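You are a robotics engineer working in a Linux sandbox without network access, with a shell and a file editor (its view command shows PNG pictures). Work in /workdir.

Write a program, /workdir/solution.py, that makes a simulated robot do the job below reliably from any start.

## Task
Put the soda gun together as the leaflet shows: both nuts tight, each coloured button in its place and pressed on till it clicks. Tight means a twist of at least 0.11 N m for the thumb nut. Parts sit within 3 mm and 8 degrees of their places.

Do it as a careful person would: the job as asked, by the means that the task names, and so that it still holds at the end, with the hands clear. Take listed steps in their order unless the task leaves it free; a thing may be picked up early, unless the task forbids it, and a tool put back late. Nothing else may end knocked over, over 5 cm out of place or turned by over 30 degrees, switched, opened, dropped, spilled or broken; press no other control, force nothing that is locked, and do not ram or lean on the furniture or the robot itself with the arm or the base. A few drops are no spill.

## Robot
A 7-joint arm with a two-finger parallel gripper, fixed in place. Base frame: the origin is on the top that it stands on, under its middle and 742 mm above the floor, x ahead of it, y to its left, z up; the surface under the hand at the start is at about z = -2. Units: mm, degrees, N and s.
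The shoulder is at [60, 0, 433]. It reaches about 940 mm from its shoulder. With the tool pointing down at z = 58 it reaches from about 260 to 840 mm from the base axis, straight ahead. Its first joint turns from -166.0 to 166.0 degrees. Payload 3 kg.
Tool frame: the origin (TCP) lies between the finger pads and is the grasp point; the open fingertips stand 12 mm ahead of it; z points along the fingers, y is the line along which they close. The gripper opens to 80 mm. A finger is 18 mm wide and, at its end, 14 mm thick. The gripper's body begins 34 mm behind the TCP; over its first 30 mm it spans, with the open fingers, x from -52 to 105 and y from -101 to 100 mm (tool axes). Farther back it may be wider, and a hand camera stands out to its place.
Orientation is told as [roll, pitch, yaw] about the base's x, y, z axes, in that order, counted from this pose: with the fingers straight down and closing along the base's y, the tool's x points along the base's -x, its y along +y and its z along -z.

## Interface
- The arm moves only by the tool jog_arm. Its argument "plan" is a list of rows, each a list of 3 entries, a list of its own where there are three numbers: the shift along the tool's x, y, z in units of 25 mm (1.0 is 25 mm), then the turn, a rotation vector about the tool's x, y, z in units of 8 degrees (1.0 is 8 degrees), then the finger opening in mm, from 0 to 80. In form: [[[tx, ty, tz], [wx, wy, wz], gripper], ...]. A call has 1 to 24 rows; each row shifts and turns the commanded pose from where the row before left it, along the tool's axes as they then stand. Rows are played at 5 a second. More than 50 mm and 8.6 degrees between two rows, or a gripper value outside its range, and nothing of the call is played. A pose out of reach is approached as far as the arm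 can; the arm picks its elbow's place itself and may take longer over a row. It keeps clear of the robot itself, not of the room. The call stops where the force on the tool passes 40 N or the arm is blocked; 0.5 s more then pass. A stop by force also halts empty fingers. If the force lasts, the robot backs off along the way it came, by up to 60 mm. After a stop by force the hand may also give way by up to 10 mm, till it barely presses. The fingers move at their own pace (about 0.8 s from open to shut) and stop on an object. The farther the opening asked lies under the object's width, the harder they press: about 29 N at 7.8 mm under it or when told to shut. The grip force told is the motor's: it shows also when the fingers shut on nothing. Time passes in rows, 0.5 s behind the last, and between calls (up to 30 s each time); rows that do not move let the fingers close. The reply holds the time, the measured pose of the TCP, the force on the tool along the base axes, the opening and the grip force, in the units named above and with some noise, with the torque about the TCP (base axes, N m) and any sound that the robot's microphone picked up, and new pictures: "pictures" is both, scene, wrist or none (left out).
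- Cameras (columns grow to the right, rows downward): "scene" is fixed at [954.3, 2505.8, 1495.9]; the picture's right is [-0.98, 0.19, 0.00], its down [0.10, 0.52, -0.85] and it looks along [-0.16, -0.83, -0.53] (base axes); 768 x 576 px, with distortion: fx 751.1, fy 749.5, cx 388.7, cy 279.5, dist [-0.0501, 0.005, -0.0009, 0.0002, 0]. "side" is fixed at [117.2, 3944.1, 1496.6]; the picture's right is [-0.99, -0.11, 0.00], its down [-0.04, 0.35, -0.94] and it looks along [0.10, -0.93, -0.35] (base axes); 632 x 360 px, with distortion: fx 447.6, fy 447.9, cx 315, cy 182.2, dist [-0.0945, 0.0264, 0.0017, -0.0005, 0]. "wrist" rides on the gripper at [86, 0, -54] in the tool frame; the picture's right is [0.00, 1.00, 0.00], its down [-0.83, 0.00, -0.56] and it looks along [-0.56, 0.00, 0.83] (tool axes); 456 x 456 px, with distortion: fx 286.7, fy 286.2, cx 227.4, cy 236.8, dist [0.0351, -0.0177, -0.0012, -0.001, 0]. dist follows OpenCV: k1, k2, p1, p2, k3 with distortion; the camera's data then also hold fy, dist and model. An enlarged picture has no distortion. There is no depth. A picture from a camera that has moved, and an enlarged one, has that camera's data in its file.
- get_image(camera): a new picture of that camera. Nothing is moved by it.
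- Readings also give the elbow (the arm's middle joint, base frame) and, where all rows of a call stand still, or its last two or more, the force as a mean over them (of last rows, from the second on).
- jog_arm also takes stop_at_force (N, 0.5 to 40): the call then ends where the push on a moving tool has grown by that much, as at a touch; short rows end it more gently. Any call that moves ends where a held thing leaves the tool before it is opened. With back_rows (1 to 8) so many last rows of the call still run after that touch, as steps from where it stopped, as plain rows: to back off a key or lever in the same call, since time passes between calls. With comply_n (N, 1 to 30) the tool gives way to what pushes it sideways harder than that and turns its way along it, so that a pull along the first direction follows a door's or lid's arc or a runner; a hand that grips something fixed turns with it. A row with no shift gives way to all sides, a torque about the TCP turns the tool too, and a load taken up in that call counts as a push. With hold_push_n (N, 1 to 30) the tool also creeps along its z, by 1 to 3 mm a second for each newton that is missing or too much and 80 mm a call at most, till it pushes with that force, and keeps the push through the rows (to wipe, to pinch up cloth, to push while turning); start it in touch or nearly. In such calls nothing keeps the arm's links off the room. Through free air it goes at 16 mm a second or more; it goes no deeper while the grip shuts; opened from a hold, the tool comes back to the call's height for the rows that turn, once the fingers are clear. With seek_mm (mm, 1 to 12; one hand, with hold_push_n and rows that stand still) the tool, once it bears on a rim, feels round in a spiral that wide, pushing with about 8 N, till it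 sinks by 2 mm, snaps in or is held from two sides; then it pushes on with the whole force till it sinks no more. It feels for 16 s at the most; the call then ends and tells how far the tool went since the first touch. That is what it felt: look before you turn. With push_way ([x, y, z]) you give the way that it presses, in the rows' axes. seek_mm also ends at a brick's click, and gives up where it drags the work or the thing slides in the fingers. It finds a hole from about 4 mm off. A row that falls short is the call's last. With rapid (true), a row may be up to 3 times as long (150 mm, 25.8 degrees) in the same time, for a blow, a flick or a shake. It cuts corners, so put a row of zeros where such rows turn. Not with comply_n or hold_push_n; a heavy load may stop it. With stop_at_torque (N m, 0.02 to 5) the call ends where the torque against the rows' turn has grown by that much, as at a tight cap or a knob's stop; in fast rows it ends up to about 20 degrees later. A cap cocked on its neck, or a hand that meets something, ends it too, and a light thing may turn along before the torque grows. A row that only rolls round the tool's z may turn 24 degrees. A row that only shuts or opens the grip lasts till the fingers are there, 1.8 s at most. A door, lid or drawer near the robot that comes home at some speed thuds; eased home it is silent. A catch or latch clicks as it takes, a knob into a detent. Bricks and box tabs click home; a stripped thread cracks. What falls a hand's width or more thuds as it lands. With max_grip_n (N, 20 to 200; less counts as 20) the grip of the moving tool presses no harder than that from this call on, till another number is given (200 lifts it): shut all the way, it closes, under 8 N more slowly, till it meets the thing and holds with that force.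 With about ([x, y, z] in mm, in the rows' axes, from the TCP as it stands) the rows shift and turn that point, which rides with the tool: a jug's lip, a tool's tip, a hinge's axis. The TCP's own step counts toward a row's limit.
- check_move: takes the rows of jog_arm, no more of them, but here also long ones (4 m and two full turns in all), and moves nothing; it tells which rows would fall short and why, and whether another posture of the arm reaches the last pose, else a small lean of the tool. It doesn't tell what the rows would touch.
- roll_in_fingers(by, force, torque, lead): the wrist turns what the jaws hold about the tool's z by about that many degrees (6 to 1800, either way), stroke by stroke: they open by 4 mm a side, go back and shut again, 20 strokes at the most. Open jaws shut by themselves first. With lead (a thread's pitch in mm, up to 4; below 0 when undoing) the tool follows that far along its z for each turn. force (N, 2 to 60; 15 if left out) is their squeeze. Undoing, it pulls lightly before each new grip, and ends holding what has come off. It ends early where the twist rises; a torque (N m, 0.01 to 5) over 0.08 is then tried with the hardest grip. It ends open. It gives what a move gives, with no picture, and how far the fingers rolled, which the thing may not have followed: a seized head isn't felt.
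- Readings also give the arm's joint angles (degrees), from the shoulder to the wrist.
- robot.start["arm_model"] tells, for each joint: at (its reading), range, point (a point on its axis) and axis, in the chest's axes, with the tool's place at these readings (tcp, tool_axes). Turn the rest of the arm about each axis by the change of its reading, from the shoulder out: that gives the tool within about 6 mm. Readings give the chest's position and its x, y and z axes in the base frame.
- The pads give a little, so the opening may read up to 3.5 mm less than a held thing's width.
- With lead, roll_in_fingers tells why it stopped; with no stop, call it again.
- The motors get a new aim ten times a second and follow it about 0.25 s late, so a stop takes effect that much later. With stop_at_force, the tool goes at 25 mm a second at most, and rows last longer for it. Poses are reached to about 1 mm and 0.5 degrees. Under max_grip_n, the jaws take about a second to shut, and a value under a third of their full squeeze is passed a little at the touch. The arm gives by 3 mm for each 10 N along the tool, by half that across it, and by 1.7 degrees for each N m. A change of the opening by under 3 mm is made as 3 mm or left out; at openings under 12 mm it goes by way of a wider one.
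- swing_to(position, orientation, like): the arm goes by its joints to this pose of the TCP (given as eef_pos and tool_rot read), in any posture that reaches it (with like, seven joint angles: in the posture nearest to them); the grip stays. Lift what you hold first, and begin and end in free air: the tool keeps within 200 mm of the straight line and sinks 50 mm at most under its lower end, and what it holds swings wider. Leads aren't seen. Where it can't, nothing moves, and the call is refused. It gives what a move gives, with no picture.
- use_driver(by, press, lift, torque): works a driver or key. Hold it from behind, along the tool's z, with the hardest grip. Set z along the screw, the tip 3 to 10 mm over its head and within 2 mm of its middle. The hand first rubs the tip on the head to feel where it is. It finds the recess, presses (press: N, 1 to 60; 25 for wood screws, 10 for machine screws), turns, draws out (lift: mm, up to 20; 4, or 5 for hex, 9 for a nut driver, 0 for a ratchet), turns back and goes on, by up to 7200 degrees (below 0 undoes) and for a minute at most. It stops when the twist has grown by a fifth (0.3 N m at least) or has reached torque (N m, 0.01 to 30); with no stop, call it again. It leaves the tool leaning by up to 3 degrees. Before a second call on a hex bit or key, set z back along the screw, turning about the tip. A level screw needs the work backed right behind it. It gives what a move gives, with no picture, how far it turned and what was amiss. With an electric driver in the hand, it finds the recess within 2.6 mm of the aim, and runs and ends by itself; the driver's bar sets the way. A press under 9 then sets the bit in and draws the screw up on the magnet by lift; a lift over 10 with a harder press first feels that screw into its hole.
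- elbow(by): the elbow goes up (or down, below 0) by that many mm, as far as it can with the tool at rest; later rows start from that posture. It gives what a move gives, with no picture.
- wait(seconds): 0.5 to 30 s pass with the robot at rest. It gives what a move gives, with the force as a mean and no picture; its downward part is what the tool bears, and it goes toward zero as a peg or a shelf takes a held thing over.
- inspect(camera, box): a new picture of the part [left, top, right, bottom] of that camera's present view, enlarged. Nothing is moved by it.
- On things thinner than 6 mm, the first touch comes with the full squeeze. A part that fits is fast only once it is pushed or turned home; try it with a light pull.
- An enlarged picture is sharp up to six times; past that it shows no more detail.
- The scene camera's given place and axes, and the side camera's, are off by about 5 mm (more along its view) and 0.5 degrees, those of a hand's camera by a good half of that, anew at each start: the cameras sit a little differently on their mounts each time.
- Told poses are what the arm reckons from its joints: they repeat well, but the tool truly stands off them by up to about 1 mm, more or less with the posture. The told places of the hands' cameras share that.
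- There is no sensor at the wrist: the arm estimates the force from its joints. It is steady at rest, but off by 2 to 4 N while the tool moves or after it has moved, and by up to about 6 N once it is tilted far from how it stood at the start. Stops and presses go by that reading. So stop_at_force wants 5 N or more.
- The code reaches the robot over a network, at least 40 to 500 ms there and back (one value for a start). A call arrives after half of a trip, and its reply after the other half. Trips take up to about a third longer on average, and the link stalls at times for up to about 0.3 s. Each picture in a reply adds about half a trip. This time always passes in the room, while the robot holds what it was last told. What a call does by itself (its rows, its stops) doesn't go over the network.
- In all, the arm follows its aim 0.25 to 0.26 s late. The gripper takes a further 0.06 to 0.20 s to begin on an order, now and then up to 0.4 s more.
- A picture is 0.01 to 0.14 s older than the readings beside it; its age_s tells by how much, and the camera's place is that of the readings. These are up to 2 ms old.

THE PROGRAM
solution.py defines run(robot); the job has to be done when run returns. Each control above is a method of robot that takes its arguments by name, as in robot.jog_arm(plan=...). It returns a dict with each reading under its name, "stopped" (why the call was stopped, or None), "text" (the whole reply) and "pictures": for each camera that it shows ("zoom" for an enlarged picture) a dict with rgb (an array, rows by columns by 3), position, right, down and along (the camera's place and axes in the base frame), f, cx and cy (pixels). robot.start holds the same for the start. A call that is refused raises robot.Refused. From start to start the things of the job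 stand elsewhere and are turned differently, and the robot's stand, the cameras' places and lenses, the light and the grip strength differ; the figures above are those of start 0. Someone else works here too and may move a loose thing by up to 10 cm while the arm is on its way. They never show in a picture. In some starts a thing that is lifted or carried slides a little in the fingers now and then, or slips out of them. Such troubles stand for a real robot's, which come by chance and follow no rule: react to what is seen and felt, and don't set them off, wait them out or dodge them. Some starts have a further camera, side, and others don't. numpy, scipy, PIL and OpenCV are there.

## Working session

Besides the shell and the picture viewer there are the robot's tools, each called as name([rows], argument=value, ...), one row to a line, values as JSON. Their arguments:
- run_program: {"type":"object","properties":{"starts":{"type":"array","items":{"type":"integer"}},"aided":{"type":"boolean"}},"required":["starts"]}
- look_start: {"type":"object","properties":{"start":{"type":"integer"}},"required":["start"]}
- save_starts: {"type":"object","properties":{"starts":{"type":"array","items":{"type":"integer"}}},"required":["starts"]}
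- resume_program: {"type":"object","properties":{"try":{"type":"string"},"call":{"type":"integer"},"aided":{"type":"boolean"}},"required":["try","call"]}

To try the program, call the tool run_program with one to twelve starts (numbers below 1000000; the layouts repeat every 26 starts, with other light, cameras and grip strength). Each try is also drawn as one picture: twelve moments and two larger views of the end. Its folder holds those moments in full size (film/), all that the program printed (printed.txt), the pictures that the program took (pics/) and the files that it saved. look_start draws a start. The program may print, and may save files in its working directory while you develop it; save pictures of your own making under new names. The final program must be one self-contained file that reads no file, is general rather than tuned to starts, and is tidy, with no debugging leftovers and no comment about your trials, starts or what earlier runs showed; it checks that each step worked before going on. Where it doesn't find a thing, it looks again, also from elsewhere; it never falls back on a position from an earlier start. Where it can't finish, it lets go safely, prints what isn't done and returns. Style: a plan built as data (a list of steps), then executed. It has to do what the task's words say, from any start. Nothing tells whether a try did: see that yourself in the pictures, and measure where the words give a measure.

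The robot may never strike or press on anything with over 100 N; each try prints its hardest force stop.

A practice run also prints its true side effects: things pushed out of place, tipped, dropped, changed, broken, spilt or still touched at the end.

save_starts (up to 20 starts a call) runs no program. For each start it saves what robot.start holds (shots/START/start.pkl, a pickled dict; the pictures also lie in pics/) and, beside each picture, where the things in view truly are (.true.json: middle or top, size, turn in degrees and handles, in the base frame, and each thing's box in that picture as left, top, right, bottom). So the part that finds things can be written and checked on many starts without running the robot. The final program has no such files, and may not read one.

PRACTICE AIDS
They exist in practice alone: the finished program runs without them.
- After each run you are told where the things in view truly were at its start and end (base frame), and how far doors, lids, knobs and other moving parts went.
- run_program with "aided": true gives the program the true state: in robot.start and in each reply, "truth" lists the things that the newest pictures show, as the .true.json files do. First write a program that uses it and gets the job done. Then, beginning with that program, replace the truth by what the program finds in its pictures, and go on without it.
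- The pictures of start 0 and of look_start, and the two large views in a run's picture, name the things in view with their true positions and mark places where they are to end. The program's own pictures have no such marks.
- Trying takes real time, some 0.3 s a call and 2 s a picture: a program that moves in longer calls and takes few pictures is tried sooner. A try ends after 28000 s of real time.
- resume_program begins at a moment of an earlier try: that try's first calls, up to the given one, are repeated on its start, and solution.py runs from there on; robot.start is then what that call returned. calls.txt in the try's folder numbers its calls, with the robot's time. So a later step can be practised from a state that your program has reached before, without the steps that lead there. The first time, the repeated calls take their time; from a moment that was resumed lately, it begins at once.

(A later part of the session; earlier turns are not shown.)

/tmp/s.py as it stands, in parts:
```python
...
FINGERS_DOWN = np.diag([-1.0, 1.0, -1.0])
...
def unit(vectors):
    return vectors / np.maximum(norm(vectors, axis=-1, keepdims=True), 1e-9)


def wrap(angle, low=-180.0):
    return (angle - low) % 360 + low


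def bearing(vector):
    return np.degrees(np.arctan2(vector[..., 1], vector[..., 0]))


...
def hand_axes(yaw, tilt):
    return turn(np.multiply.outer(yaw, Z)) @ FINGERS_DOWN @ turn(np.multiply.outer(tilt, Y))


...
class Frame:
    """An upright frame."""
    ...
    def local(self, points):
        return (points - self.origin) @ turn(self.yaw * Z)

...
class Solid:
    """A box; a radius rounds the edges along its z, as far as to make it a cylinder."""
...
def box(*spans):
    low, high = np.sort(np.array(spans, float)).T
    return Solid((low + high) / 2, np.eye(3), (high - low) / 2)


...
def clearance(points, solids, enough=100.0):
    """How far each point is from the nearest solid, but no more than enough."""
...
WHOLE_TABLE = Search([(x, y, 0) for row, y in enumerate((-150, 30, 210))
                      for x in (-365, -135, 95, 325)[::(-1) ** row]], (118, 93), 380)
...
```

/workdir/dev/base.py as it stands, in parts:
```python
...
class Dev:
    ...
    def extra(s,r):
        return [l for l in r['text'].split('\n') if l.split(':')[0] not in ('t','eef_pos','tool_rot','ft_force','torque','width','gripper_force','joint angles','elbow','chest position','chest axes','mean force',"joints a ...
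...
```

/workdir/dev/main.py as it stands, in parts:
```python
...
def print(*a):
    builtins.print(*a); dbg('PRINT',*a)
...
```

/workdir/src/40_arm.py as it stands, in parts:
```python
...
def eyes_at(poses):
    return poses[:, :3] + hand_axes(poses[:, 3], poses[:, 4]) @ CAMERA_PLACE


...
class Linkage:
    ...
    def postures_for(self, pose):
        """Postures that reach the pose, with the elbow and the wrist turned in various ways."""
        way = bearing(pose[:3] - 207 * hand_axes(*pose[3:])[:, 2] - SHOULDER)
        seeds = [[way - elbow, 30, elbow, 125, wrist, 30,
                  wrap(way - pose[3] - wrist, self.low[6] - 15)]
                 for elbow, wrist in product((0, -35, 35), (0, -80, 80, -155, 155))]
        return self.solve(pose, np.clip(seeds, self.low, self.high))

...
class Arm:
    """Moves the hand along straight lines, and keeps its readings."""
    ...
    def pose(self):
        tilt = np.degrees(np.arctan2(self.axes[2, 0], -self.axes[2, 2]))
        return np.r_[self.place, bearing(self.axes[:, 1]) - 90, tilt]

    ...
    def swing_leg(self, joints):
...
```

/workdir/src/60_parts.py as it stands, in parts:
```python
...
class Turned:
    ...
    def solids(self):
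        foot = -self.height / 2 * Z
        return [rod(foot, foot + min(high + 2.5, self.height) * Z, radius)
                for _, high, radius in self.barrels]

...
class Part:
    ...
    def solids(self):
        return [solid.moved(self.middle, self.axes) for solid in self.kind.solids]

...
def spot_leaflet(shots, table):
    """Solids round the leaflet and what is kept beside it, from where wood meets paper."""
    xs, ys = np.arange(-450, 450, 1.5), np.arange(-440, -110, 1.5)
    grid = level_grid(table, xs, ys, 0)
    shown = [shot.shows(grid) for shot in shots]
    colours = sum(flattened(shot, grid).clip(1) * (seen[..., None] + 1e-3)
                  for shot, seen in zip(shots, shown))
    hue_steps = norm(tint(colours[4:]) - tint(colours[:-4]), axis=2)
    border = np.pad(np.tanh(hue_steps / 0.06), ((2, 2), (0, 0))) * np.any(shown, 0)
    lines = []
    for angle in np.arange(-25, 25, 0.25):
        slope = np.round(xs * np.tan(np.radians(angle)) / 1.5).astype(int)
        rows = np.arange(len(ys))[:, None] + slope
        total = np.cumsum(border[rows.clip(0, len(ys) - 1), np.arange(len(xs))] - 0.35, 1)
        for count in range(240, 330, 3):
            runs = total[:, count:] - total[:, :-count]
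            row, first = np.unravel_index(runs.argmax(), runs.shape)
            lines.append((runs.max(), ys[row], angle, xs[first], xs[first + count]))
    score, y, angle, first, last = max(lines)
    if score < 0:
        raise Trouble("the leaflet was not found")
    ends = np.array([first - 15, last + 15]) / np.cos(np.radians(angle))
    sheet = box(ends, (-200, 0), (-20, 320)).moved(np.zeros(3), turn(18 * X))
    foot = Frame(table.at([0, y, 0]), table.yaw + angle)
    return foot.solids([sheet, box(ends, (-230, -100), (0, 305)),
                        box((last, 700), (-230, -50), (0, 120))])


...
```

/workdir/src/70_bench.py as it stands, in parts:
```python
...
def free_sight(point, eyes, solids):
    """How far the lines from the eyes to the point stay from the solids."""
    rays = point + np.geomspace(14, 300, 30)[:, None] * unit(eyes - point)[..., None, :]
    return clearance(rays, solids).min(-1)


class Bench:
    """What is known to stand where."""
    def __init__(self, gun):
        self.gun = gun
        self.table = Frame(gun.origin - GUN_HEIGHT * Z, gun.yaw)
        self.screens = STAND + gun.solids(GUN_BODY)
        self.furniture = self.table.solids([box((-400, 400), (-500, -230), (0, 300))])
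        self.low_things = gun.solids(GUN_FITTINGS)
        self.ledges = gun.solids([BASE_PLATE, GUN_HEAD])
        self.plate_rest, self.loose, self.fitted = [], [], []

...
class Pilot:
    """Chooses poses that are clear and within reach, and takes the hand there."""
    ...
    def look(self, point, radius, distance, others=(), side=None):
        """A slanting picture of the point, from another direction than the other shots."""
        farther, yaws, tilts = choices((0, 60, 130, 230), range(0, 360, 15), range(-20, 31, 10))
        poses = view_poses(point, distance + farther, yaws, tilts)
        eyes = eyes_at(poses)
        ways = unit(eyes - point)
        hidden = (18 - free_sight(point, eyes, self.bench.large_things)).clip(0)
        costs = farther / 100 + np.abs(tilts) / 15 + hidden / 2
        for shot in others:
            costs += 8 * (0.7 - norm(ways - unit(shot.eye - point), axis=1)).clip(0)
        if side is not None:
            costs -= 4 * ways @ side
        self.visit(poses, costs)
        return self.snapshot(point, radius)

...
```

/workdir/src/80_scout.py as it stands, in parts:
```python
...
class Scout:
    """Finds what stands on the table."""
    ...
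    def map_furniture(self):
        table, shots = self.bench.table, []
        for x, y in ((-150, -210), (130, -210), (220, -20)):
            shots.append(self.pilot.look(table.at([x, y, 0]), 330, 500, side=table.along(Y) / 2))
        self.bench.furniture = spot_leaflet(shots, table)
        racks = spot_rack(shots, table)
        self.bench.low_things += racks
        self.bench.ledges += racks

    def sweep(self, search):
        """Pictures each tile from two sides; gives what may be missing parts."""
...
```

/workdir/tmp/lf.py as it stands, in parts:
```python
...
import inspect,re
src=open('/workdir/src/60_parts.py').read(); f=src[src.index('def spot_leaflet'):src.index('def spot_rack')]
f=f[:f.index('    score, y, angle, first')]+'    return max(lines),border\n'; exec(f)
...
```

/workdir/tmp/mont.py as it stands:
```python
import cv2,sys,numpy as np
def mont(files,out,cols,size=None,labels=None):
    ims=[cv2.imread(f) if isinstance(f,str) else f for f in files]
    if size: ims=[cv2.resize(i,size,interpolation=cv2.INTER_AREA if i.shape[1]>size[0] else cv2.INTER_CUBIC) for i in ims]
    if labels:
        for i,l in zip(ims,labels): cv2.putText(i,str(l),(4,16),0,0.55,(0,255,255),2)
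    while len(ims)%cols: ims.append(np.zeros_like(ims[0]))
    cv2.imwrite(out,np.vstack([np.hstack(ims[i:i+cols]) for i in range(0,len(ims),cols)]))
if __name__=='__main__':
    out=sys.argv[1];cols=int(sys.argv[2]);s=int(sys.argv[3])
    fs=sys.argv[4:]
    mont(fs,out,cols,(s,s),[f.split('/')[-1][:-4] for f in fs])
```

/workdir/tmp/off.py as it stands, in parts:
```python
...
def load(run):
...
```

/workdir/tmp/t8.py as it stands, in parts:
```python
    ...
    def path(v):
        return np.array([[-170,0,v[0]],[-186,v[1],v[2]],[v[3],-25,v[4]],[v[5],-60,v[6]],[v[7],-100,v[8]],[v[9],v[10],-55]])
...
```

View /workdir/tmp/a.png

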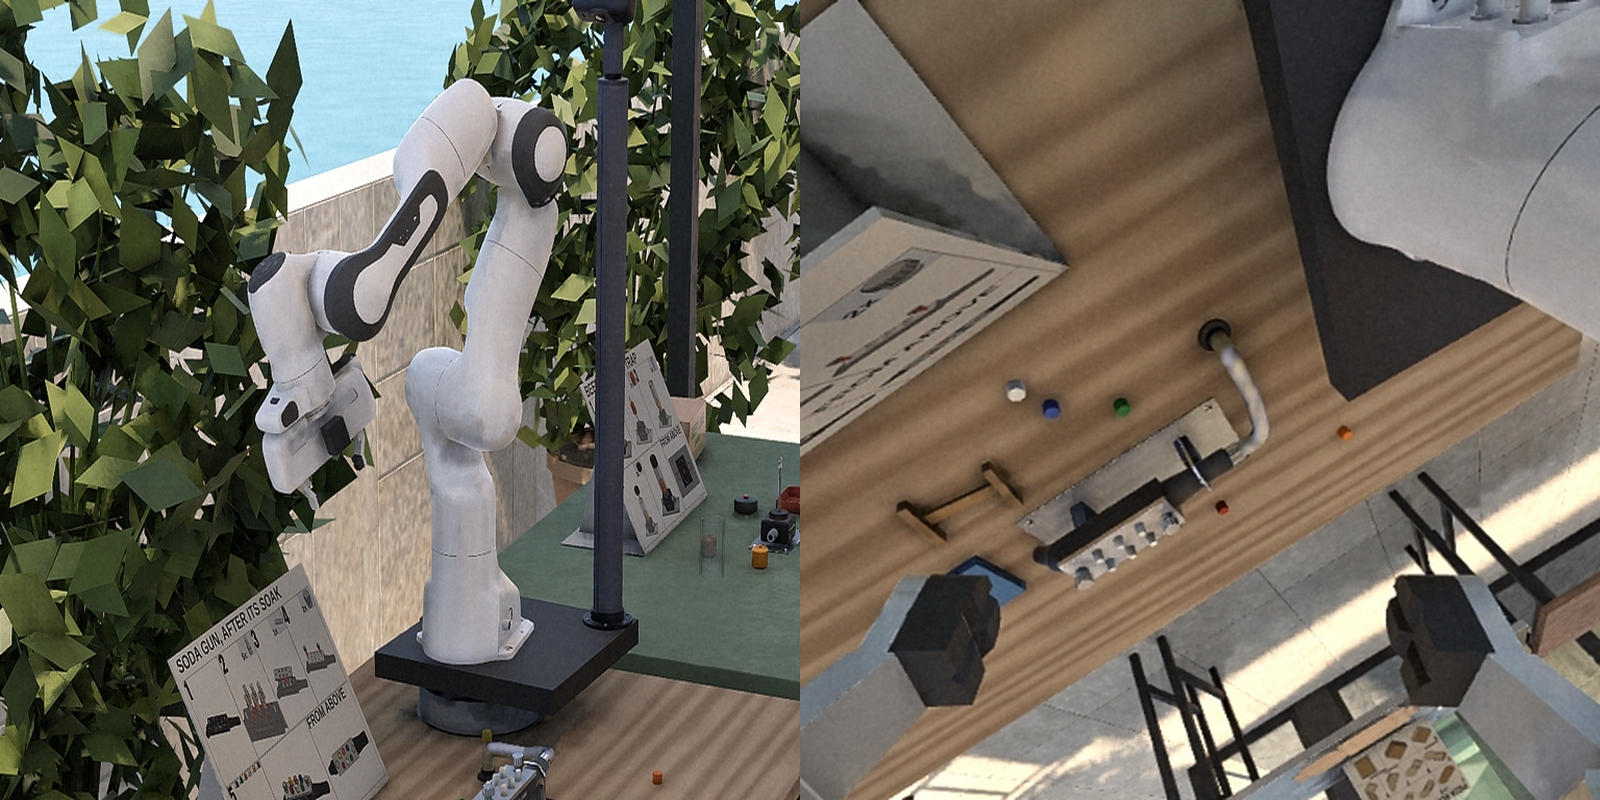

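```bash
cd /workdir && cat > tmp/behind.py <<'E'
exec(open('/workdir/tmp/off.py').read())
import re,os
seen={}
for run in sorted(glob.glob('runs/02[5-9]_*')+glob.glob('runs/03[0-6]_*')):
    if not os.path.exists(run+'/extra.pkl'): continue
    ex=pickle.load(open(run+'/extra.pkl','rb'))
    if 'snap' not in ex or not ex['snap']: continue
    snap=list(ex['snap'].values())[0]
    if len(snap['fur'])<2: continue
    f=Solid(**snap['fur'][1]); foot=Frame(f.middle*[1,1,0]+f.axes[:,1]*165,bearing(f.axes[:,0]))
    gun=Frame(*snap['gun'])
    P=[];tags=[];step=''
    for l in open(run+'/dbg.txt'):
        if l.startswith('STEP'): step=l[5:22]
        m=re.search(r'\[([-\d.]+), ([-\d.]+), ([-\d.]+)\] \[([-\d.]+), ([-\d.]+), ([-\d.]+)\] F',l)
        if m:
            v=np.array(m.groups(),float); ax=Rotation.from_euler('xyz',v[3:],degrees=True).as_matrix()@FINGERS_DOWN
            pts=v[:3]+np.array([[108,0,-70],[0,101,-60],[0,-101,-60],[0,0,0],[0,0,-300]])@ax.T
            loc=foot.local(pts); loc[-1,1]-=55
            P.append(loc[loc[:,1].argmin()]); tags.append(step)
    P=np.array(P); i=P[:,1].argmin(); n=int(run.split('start')[1])
    first=np.array([t.startswith('find the gun') for t in tags])
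    a=P[first][P[first][:,1].argmin()]; b=P[~first][P[~first][:,1].argmin()] if (~first).any() else a
    print('%2d'%(n%26),run[5:],'base',foot.local(np.zeros(3)).round()[:2],'yaw %4.0f'%foot.yaw,'gun',foot.local(gun.origin).round()[:2],'%3.0f'%wrap(gun.yaw-foot.yaw),'start',P[0].round(),'find',a.round(),'later',b.round())
E
python3 tmp/behind.py | sort -n | cut -c1-190
```

```text
 0 029_start182 base [-581.  408.] yaw   46 gun [ -4. 269.]   5 start [-225.  125.  490.] find [ -4. 103. 297.] later [-129. -161.  387.]
 0 035_start312 base [-581.  411.] yaw   46 gun [ -4. 271.]   5 start [-356.  -41.  490.] find [-356.  -41.  490.] later [-129. -160.  389.]
 1 028_start157 base [-403.  551.] yaw   55 gun [ 12. 242.]  -7 start [-312.    3.  490.] find [-312.    3.  490.] later [-232. -108.  469.]
 1 031_start209 base [-404.  552.] yaw   55 gun [ 12. 243.]  -7 start [-52. 280. 490.] find [166.  85. 405.] later [-233. -105.  469.]
 1 032_start209 base [-406.  551.] yaw   55 gun [ 10. 243.]  -7 start [-54. 280. 490.] find [163.  83. 405.] later [-235. -107.  470.]
 2 028_start158 base [-459.  421.] yaw   47 gun [-22. 264.]   1 start [-284.  -63.  490.] find [-284.  -63.  490.] later [-174. -179.  475.]
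 2 029_start158 base [-410.  424.] yaw   47 gun [ 26. 264.]   1 start [-237.  -61.  490.] find [-237.  -61.  490.] later [-128. -179.  474.]
 3 026_start3 base [382. 389.] yaw -178 gun [ 16. 234.]  -4 start [-51.  32. 490.] find [ 207. -204.  707.] later [ 337. -174.  491.]
 3 027_start133 base [382. 394.] yaw -178 gun [ 15. 239.]  -4 start [-65. 261. 490.] find [-74.  95. 420.] later [ 338. -169.  492.]
 3 029_start185 base [388. 396.] yaw -178 gun [ 21. 240.]  -4 start [  73. -121.  490.] find [ 214. -197.  707.] later [ 344. -166.  491.]
 3 032_start237 base [382. 395.] yaw -178 gun [ 15. 240.]  -4 start [-99. 206. 490.] find [-75.  96. 419.] later [ 336. -167.  492.]
 3 034_start315 base [382. 394.] yaw -178 gun [ 15. 239.]  -3 start [ 193. -229.  491.] find [ 193. -229.  491.] later [ 338. -169.  491.]
 3 035_start315 base [382. 394.] yaw -178 gun [ 15. 239.]  -3 start [ 193. -229.  491.] find [ 193. -229.  491.] later [ 338. -169.  491.]
 3 036_start237 base [383. 394.] yaw -178 gun [ 15. 240.]  -4 start [-98. 206. 490.] find [-75.  97. 418.] later [ 336. -168.  492.]
 4 027_start134 base [377. 487.] yaw  176 gun [-62. 232.]  11 start [-126.  288.  490.] find [-215.   70.  406.] later [-238. -104.  372.]
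 4 028_start134 base [380. 484.] yaw  176 gun [-59. 230.]  11 start [-123.  286.  490.] find [-213.   69.  405.] later [-236. -105.  372.]
 4 031_start212 base [379. 484.] yaw  176 gun [-61. 230.]  11 start [-134.  246.  490.] find [-218.   75.  406.] later [-237. -105.  372.]
 4 032_start212 base [377. 485.] yaw  176 gun [-62. 230.]  11 start [-136.  246.  490.] find [-220.   76.  406.] later [-239. -105.  371.]
 4 036_start342 base [375. 487.] yaw  176 gun [-62. 230.]  11 start [-94. 488. 490.] find [-217.   73.  405.] later [-238. -105.  371.]
 5 028_start161 base [-430.  471.] yaw   50 gun [ 29. 257.]  -4 start [-43. 431. 491.] find [-166.   71.  683.] later [-294.  -99.  470.]
 5 031_start213 base [-430.  473.] yaw   50 gun [ 30. 258.]  -3 start [-57. 228. 490.] find [-164.   71.  683.] later [-173. -136.  483.]
 5 032_start213 base [-430.  471.] yaw   50 gun [ 30. 257.]  -3 start [-57. 227. 490.] find [-164.   70.  683.] later [-186. -132.  483.]
 5 032_start239 base [-429.  475.] yaw   50 gun [ 31. 258.]  -4 start [-262.   -6.  490.] find [-262.   -6.  490.] later [-185. -130.  482.]
 5 036_start213 base [-430.  473.] yaw   50 gun [ 30. 258.]  -3 start [-57. 228. 490.] find [-165.   72.  683.] later [-423.  -93.  340.]
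 6 027_start136 base [-449.  -43.] yaw   -1 gun [123. 228.]  -2 start [ 63.  16. 490.] find [164. -75. 411.] later [ -52. -219.  522.]
 6 031_start214 base [-451.  -43.] yaw   -1 gun [122. 228.]  -2 start [  35. -121.  490.] find [  35. -121.  490.] later [  27. -247.  522.]
 6 035_start318 base [-447.  -40.] yaw   -1 gun [126. 228.]  -2 start [-103.  248.  491.] find [166. -75. 412.] later [ -16. -229.  523.]
 7 026_start7 base [-390.  544.] yaw   60 gun [ 57. 227.]  -9 start [-192.   23.  730.] find [-192.   23.  730.] later [-388.  -93.  331.]
 7 029_start189 base [-433.  537.] yaw   59 gun [ 19. 229.]  -8 start [-28. 289. 730.] find [-47.  71. 297.] later [-252. -106.  331.]
 7 032_start189 base [-434.  538.] yaw   59 gun [ 18. 229.]  -8 start [-30. 289. 730.] find [-48.  70. 297.] later [-253. -105.  330.]
 7 036_start345 base [-436.  539.] yaw   59 gun [ 18. 231.]  -8 start [-217.   52.  730.] find [-217.   52.  730.] later [-252. -105.  331.]
 8 028_start164 base [-553.  406.] yaw   46 gun [  9. 255.]   2 start [-341. -127.  491.] find [-341. -127.  491.] later [-431. -184.  287.]
 8 031_start216 base [-552.  405.] yaw   46 gun [  9. 254.]   2 start [-215.  114.  490.] find [  3.  86. 297.] later [-432. -185.  286.]
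 8 036_start346 base [-552.  403.] yaw   46 gun [  9. 254.]   2 start [-88. 466. 490.] find [  9.  86. 297.] later [-352. -148.  462.]
 9 028_start165 base [-519.  390.] yaw  -51 gun [ 55. 273.]  10 start [-176.   50.  501.] find [-176.   50.  501.] later [-322. -204.  469.]
 9 031_start217 base [-519.  392.] yaw  -51 gun [ 54. 273.]  10 start [-178.  568.  500.] find [ 32. 105. 297.] later [-323. -203.  389.]
 9 032_start217 base [-521.  391.] yaw  -51 gun [ 53. 273.]  10 start [-181.  568.  500.] find [ 32. 105. 298.] later [-324. -203.  388.]
 9 035_start321 base [-520.  390.] yaw  -51 gun [ 54. 272.]  10 start [-328.   22.  500.] find [-328.   22.  500.] later [-322. -205.  468.]
10 026_start10 base [-431.  448.] yaw   43 gun [ 61. 282.]   6 start [-129.  -10.  490.] find [-240.  -98.  454.] later [  21. -140.  383.]
10 032_start244 base [-438.  451.] yaw   44 gun [ 52. 281.]   6 start [-73. 163. 490.] find [-251.  -97.  453.] later [ -60. -152.  383.]
11 027_start141 base [-341.  443.] yaw   45 gun [100. 234.]  -0 start [-218.   -4.  490.] find [-240. -127.  459.] later [ -70. -165.  469.]
11 029_start193 base [-319.  442.] yaw   45 gun [125. 237.]   0 start [-218.  -38.  491.] find [-212. -126.  459.] later [ -42. -164.  468.]
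11 032_start141 base [-339.  443.] yaw   46 gun [101. 233.]  -1 start [-218.   -4.  490.] find [-239. -127.  459.] later [ -71. -166.  468.]
12 031_start220 base [-491.  545.] yaw  -38 gun [-48. 261.]  -7 start [-34. 234. 490.] find [ 96.  85. 406.] later [-290.  -89.  331.]
12 032_start220 base [-492.  546.] yaw  -38 gun [-50. 261.]  -7 start [-35. 235. 490.] find [ 93.  84. 405.] later [-292.  -89.  331.]
12 034_start324 base [-488.  547.] yaw  -37 gun [-47. 261.]  -8 start [ 24. 274. 490.] find [ 98.  86. 405.] later [-292.  -88.  331.]
13 028_start169 base [-481.  -80.] yaw   -8 gun [ 57. 274.]   8 start [-167.  147.  491.] find [145. -28. 417.] later [-125. -171.  394.]
13 029_start169 base [-483.  -81.] yaw   -8 gun [ 53. 273.]   8 start [-170.  147.  490.] find [144. -28. 458.] later [-128. -171.  394.]
13 029_start195 base [-483.  -80.] yaw   -8 gun [ 55. 273.]   8 start [  82. -281.  489.] find [  82. -281.  489.] later [ -58. -215.  529.]
13 031_start195 base [-484.  -81.] yaw   -8 gun [ 53. 273.]   8 start [  81. -281.  490.] find [  81. -281.  490.] later [-128. -172.  395.]
13 034_start325 base [-480.  -82.] yaw   -8 gun [ 57. 272.]   8 start [  8.  71. 491.] find [145. -29. 419.] later [-126. -172.  396.]
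14 027_start144 base [-526.   37.] yaw    6 gun [-74. 258.]  -2 start [-26. -16. 490.] find [-24. -17. 419.] later [ -91. -169.  447.]
14 028_start144 base [-527.   36.] yaw    6 gun [-76. 258.]  -2 start [-26. -15. 491.] find [-24. -16. 419.] later [ -92. -169.  448.]
14 031_start222 base [-527.   36.] yaw    6 gun [-76. 258.]  -2 start [-174.  218.  490.] find [-25. -17. 420.] later [ -91. -169.  448.]
14 032_start222 base [-527.   36.] yaw    6 gun [-76. 258.]  -2 start [-174.  218.  490.] find [-26. -17. 420.] later [ -91. -169.  448.]
14 034_start326 base [-527.   38.] yaw    7 gun [-75. 258.]  -2 start [-248.  414.  491.] find [-25. -18. 419.] later [ -93. -170.  447.]
14 036_start222 base [-528.   37.] yaw    6 gun [-76. 258.]  -2 start [-173.  218.  490.] find [-25. -17. 420.] later [-139. -232.  651.]
15 026_start15 base [-515.  499.] yaw   51 gun [-15. 241.]  -6 start [-382.   28.  490.] find [-382.   28.  490.] later [ -54. -141.  380.]
15 029_start197 base [-515.  500.] yaw   51 gun [-15. 241.]  -6 start [-115.  515.  491.] find [-60.  78. 297.] later [-253. -102.  457.]
15 034_start327 base [-512.  501.] yaw   51 gun [-14. 241.]  -6 start [-94. 272. 490.] find [-58.  73. 297.] later [-143. -145.  380.]
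15 036_start353 base [-513.  499.] yaw   51 gun [-14. 239.]  -5 start [-295.   69.  490.] find [-295.   69.  490.] later [-475.  -96.  330.]
16 028_start172 base [-464.  488.] yaw   51 gun [-23. 251.]  -2 start [-407.  -79.  491.] find [-378.  -85.  459.] later [-478. -106.  469.]
16 034_start328 base [-463.  493.] yaw   51 gun [-22. 254.]  -2 start [-252.   43.  491.] find [-379.  -80.  459.] later [-125. -157.  389.]
16 035_start328 base [-459.  494.] yaw   52 gun [-19. 254.]  -2 start [-249.   43.  491.] find [-377.  -79.  460.] later [-477. -101.  340.]
16 036_start354 base [-462.  491.] yaw   51 gun [-22. 252.]  -2 start [-63. 352. 490.] find [-379.  -83.  459.] later [-223. -135.  480.]
17 026_start17 base [-517.  447.] yaw   46 gun [ 66. 274.]   4 start [-354.  -48.  490.] find [-354.  -48.  490.] later [ -59. -156.  380.]
17 027_start147 base [-528.  444.] yaw   46 gun [ 55. 274.]   5 start [-86. 155. 490.] find [ 45. 107. 297.] later [ -69. -155.  382.]
17 028_start147 base [-528.  444.] yaw   46 gun [ 55. 274.]   5 start [-86. 155. 490.] find [ 45. 107. 297.] later [ -70. -156.  382.]
17 034_start329 base [-527.  443.] yaw   46 gun [ 57. 273.]   4 start [-105.  172.  490.] find [ 46. 108. 297.] later [ -69. -157.  381.]
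18 028_start174 base [-335.  594.] yaw   60 gun [ 55. 260.] -10 start [-329.   54.  730.] find [-443.  -47.  707.] later [252. -77. 327.]
18 029_start200 base [-341.  591.] yaw   59 gun [ 52. 260.] -10 start [-230.   65.  730.] find [-230.   65.  730.] later [249. -77. 327.]
18 031_start200 base [-337.  593.] yaw   59 gun [ 54. 260.] -10 start [-228.   66.  731.] find [-228.   66.  731.] later [250. -78. 327.]
18 032_start200 base [-339.  592.] yaw   59 gun [ 53. 260.] -10 start [-229.   65.  731.] find [-229.   65.  731.] later [214. -80. 273.]
18 034_start330 base [-338.  593.] yaw   59 gun [ 53. 260.] -10 start [148. 261. 731.] find [202.  97. 405.] later [250. -77. 326.]
19 027_start149 base [-580.  463.] yaw   83 gun [-81. 261.]   1 start [-22. 378. 730.] find [-99.  95. 298.] later [-479. -126.  333.]
19 031_start227 base [-580.  465.] yaw   84 gun [-82. 261.]   1 start [-72. 293. 730.] find [-98.  92. 296.] later [-480. -126.  333.]
19 034_start331 base [-579.  464.] yaw   84 gun [-81. 260.]   1 start [-224.  -23.  731.] find [-224.  -23.  731.] later [-480. -128.  333.]
20 029_start202 base [-621.  427.] yaw   78 gun [-111.  228.]   5 start [-202.  514.  730.] find [-131.   64.  297.] later [-473. -191.  332.]
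20 034_start332 base [-621.  426.] yaw   78 gun [-111.  228.]   5 start [-218.   79.  730.] find [-125.   61.  298.] later [-471. -191.  331.]
20 035_start332 base [-618.  429.] yaw   78 gun [-109.  228.]   5 start [-217.   80.  730.] find [-125.   61.  297.] later [-473. -189.  461.]
21 027_start151 base [-657.   -6.] yaw   -5 gun [-89. 242.]   6 start [-212.  242.  490.] find [-263.   27.  676.] later [-141. -261.  462.]
21 029_start203 base [-660.   -3.] yaw   -5 gun [-90. 242.]   6 start [-180.    7.  491.] find [-180.    7.  491.] later [-146. -263.  462.]
21 034_start333 base [-662.   -6.] yaw   -5 gun [-93. 242.]   6 start [-416.  268.  490.] find [-264.   27.  676.] later [-147. -262.  462.]
21 036_start359 base [-658.   -5.] yaw   -5 gun [-89. 242.]   6 start [-165. -132.  490.] find [-165. -132.  490.] later [-143. -263.  462.]
22 028_start178 base [-490.  509.] yaw    3 gun [ -4. 245.]  -3 start [ 37. 294. 490.] find [-59.  42. 707.] later [-449. -111.  468.]
22 031_start230 base [-488.  511.] yaw    3 gun [ -5. 243.]  -3 start [-23. 156. 491.] find [-63.  41. 708.] later [-451. -111.  467.]
22 036_start334 base [-488.  507.] yaw    3 gun [ -4. 242.]  -3 start [-378.   46.  490.] find [-57.  40. 707.] later [ -90. -164.  387.]
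23 026_start23 base [-587.  448.] yaw   52 gun [-14. 260.]  -2 start [-182.  396.  490.] find [-27.  94. 298.] later [-410. -114.  462.]
23 034_start335 base [-593.  444.] yaw   52 gun [-19. 258.]  -2 start [-147.  192.  490.] find [-32.  93. 297.] later [-415. -116.  332.]
24 027_start154 base [460. 490.] yaw -178 gun [  1. 255.]  -2 start [  8. 452. 490.] find [-158.  102.  405.] later [-37. -74. 331.]
24 029_start206 base [461. 491.] yaw -177 gun [  3. 257.]  -3 start [ -8. 528. 490.] find [-159.  110.  405.] later [294. -70. 329.]
24 036_start336 base [459. 493.] yaw -177 gun [  1. 258.]  -2 start [-16. 529. 490.] find [-161.  110.  405.] later [293. -67. 459.]
25 027_start155 base [-367.  590.] yaw   54 gun [ 21. 266.] -11 start [-46. 433. 490.] find [172.  99. 406.] later [198. -93. 371.]
25 036_start337 base [-371.  586.] yaw   54 gun [ 21. 266.] -11 start [ 31. 244. 491.] find [170.  99. 405.] later [198. -96. 372.]
```

```bash
cd /workdir && cp -r src tmp/src_036 && cat tmp/ed.py && cat tmp/build.py | head -80 && python3 - <<'E'
import re
def sub(f,a,b):
    s=open(f).read(); assert s.count(a)==1,(f,a,s.count(a)); open(f,'w').write(s.replace(a,b))
sub('src/60_parts.py','''    """Solids round the leaflet and what is kept beside it, from where wood meets paper."""
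''','''    """Finds where wood meets paper.

    Gives solids round the leaflet and what is kept beside it, and the space behind them.
    """
''')
sub('src/60_parts.py','''    return foot.solids([sheet, box(ends, (-230, -100), (0, 305)),
                        box((last, 700), (-230, -50), (0, 120))])
''','''    things = [sheet, box(ends, (-230, -100), (0, 305)), box((last, 700), (-230, -50), (0, 120))]
    return foot.solids(things), foot.solids([box((-2e3, 2e3), (-2e3, -130), (-2e3, 2e3))])
''')
sub('src/80_scout.py','self.bench.furniture = spot_leaflet(shots, table)','self.bench.furniture, self.bench.unmapped = spot_leaflet(shots, table)')
sub('src/70_bench.py','self.plate_rest, self.loose, self.fitted = [], [], []','self.unmapped, self.plate_rest, self.loose, self.fitted = [], [], [], []')
sub('src/70_bench.py','''        eyes = eyes_at(poses)
        ways = unit(eyes - point)
        hidden = (18 - free_sight(point, eyes, self.bench.large_things)).clip(0)
        costs = farther / 100 + np.abs(tilts) / 15 + hidden / 2
''','''        eyes, wrists = eyes_at(poses), poses[:, :3] - 260 * hand_axes(yaws, tilts)[..., 2]
        ways = unit(eyes - point)
        hidden = (18 - free_sight(point, eyes, self.bench.large_things)).clip(0)
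        astray = 50 - clearance(np.array([eyes, wrists]), self.bench.unmapped, 50).min(0)
        costs = farther / 100 + np.abs(tilts) / 15 + hidden / 2 + astray / 10
''')
E
awk 'length>100' src/*.py
```

```text
def sub(f,old,new):
    f='/workdir/'+(f if '/' in f else 'src/'+f); s=open(f).read(); assert s.count(old)==1,(f,s.count(old),old[:60]); open(f,'w').write(s.replace(old,new))
def between(f,a,b,new):
    f='/workdir/'+(f if '/' in f else 'src/'+f); s=open(f).read(); assert s.count(a)==1,(f,s.count(a),a); i=s.index(a); j=s.index(b,i) if b else len(s); open(f,'w').write(s[:i]+new+s[j:])
"""build.py [stop=..] [resume=RUN:stepname] [tries=N] [extra=file]"""
import sys,glob,pickle,base64
o=dict(a.split('=',1) for a in sys.argv[1:])
s=''.join(open(f).read() for f in sorted(glob.glob('/workdir/src/*.py')))+open('/workdir/dev/hook.py').read()+open('/workdir/dev/main.py').read()
s+='STOP=%r\n'%o.get('stop')
if 'resume' in o:
    run,step=o['resume'].split(':'); S=pickle.load(open('/workdir/runs/%s/extra.pkl'%run,'rb'))['snap']
    n=[k for k,v in S.items() if step in v['step']][0]; print('resume call',n,S[n]['step'])
    s+='import base64\nRESUME=pickle.loads(base64.b64decode(%r))\n'%base64.b64encode(pickle.dumps(S[n]))
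else: s+='RESUME=None\n'
if 'tries' in o: s+='TRIES=%s\n'%o['tries']
if 'extra' in o: s+=open(o['extra']).read()
open('/workdir/solution.py','w').write(s); compile(s,'solution.py','exec')
```

```bash
cd /workdir && cat > tmp/views.py <<'E'
exec(open('/workdir/tmp/off.py').read())
class Fake:
    class Refused(Exception): pass
    def __init__(s,start): s.start=start; s.log=[]
    def swing_to(s,position,orientation,like):
        s.log.append(np.r_[position,orientation])
        return {'eef_pos':position,'tool_rot':orientation,'joint angles':like,'width':80,'text':'','stopped':None}
class Eye: pass
def snap(self,point,radius):
    e=Eye(); e.eye=eyes_at(self.arm.pose[None])[0]; e.point=point; return e
Pilot.snapshot=snap
res=[]
def recognise(shots,*a): res.append(shots); return []
for run in sys.argv[1:]:
    ex=pickle.load(open('runs/'+run+'/extra.pkl','rb')); sn=list(ex['snap'].values())[0]
    f=Solid(**sn['fur'][1]); foot=Frame(f.middle*[1,1,0]+f.axes[:,1]*165,bearing(f.axes[:,0])); gun=Frame(*sn['gun'])
    for on in (0,1):
        r=Fake(pickle.load(open('shots/0/start.pkl','rb'))); arm=Arm(r)
        q=arm.linkage.postures_for(np.r_[gun.origin+300*Z,bearing(gun.origin),0])[0]; arm.swing_leg(q)
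        b=Bench(gun); b.furniture=[Solid(**d) for d in sn['fur']]
        if on: b.unmapped=foot.solids([box((-2e3, 2e3), (-2e3, -130), (-2e3, 2e3))])
        res.clear(); Scout(Pilot(arm,b)).sweep(WHOLE_TABLE)
        lo=[]
        for v in r.log:
            ax=Rotation.from_euler('xyz',v[3:],degrees=True).as_matrix()@FINGERS_DOWN
            loc=foot.local(v[:3]+np.array([[108,0,-70],[0,101,-60],[0,-101,-60],[0,0,0],[0,0,-300]])@ax.T); loc[-1,1]-=55; lo.append(loc[:,1].min())
        print(run,on,'behind %d'%min(lo),'angles',[int(np.degrees(np.arccos(unit(s[0].eye-s[0].point)@unit(s[-1].eye-s[0].point)))) for s in res],'far',[int(max(norm(e.eye-e.point) for e in s)) for s in res[:4]])
E
(python3 tmp/views.py 035_start318 035_start321 034_start325 034_start326 035_start312 > tmp/o0.txt &  python3 tmp/views.py 034_start333 034_start315 034_start332 031_start216 034_start324 > tmp/o1.txt; wait); cat tmp/o0.txt tmp/o1.txt
```

```text
035_start318 0 behind -219 angles [46, 41, 45, 52, 46, 53, 65, 46, 62, 62, 52, 46] far [609, 379, 379, 379]
035_start318 1 behind -126 angles [30, 41, 45, 46, 46, 53, 65, 46, 62, 62, 52, 46] far [509, 379, 379, 379]
035_start321 0 behind -204 angles [57, 67, 65, 52, 46, 24, 35, 47, 57, 42, 65, 46] far [439, 439, 379, 379]
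035_start321 1 behind -95 angles [50, 58, 65, 52, 46, 24, 35, 47, 57, 42, 65, 46] far [379, 379, 379, 379]
034_start325 0 behind -172 angles [40, 46, 65, 52, 46, 56, 65, 46, 58, 58, 52, 46] far [509, 439, 379, 379]
034_start325 1 behind -123 angles [30, 41, 65, 52, 46, 56, 65, 46, 58, 58, 52, 46] far [509, 379, 379, 379]
034_start326 0 behind -169 angles [55, 40, 65, 65, 62, 65, 63, 47, 57, 62, 50, 46] far [509, 509, 439, 379]
034_start326 1 behind -97 angles [55, 32, 68, 46, 62, 65, 63, 47, 57, 62, 50, 46] far [509, 439, 379, 379]
035_start312 0 behind -160 angles [46, 67, 62, 46, 46, 58, 23, 48, 65, 40, 62, 46] far [379, 439, 379, 379]
035_start312 1 behind -123 angles [39, 58, 62, 46, 46, 58, 23, 48, 65, 40, 62, 46] far [379, 379, 379, 379]
034_start333 0 behind -431 angles [65, 41, 46, 46, 46, 53, 62, 52, 46, 58, 58, 52] far [509, 379, 379, 379]
034_start333 1 behind -112 angles [21, 41, 46, 46, 46, 53, 62, 52, 46, 58, 58, 52] far [509, 379, 379, 379]
034_start315 0 behind -168 angles [52, 58, 40, 48, 36, 54, 40, 62, 65, 65, 56, 24] far [379, 379, 439, 379]
034_start315 1 behind -103 angles [52, 58, 32, 42, 37, 54, 40, 62, 65, 65, 56, 24] far [379, 379, 379, 439]
034_start332 0 behind -190 angles [46, 62, 52, 46, 52, 58, 20, 48, 55, 46, 62, 52] far [379, 379, 379, 379]
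034_start332 1 behind -127 angles [45, 62, 52, 46, 52, 58, 20, 48, 55, 46, 62, 52] far [379, 379, 379, 379]
031_start216 0 behind -185 angles [46, 62, 58, 46, 46, 62, 23, 48, 55, 40, 62, 52] far [379, 379, 379, 379]
031_start216 1 behind -140 angles [34, 62, 58, 46, 46, 62, 23, 48, 55, 40, 62, 52] far [439, 379, 379, 379]
034_start324 0 behind -87 angles [53, 67, 62, 46, 58, 58, 41, 47, 57, 37, 65, 62] far [379, 379, 379, 379]
034_start324 1 behind -87 angles [53, 67, 62, 46, 58, 58, 41, 47, 57, 37, 65, 62] far [379, 379, 379, 379]
```

```bash
cd /workdir && cat src/*.py > solution.py && python3 -m py_compile solution.py && wc -l solution.py && awk 'length>100' solution.py | wc -l; grep -n "truth\|open(\|pickle" solution.py; md5sum solution.py
```

```text
1813 solution.py
0
8cafbfbeefac83bfa3bfed59180d4cb1  solution.py
```

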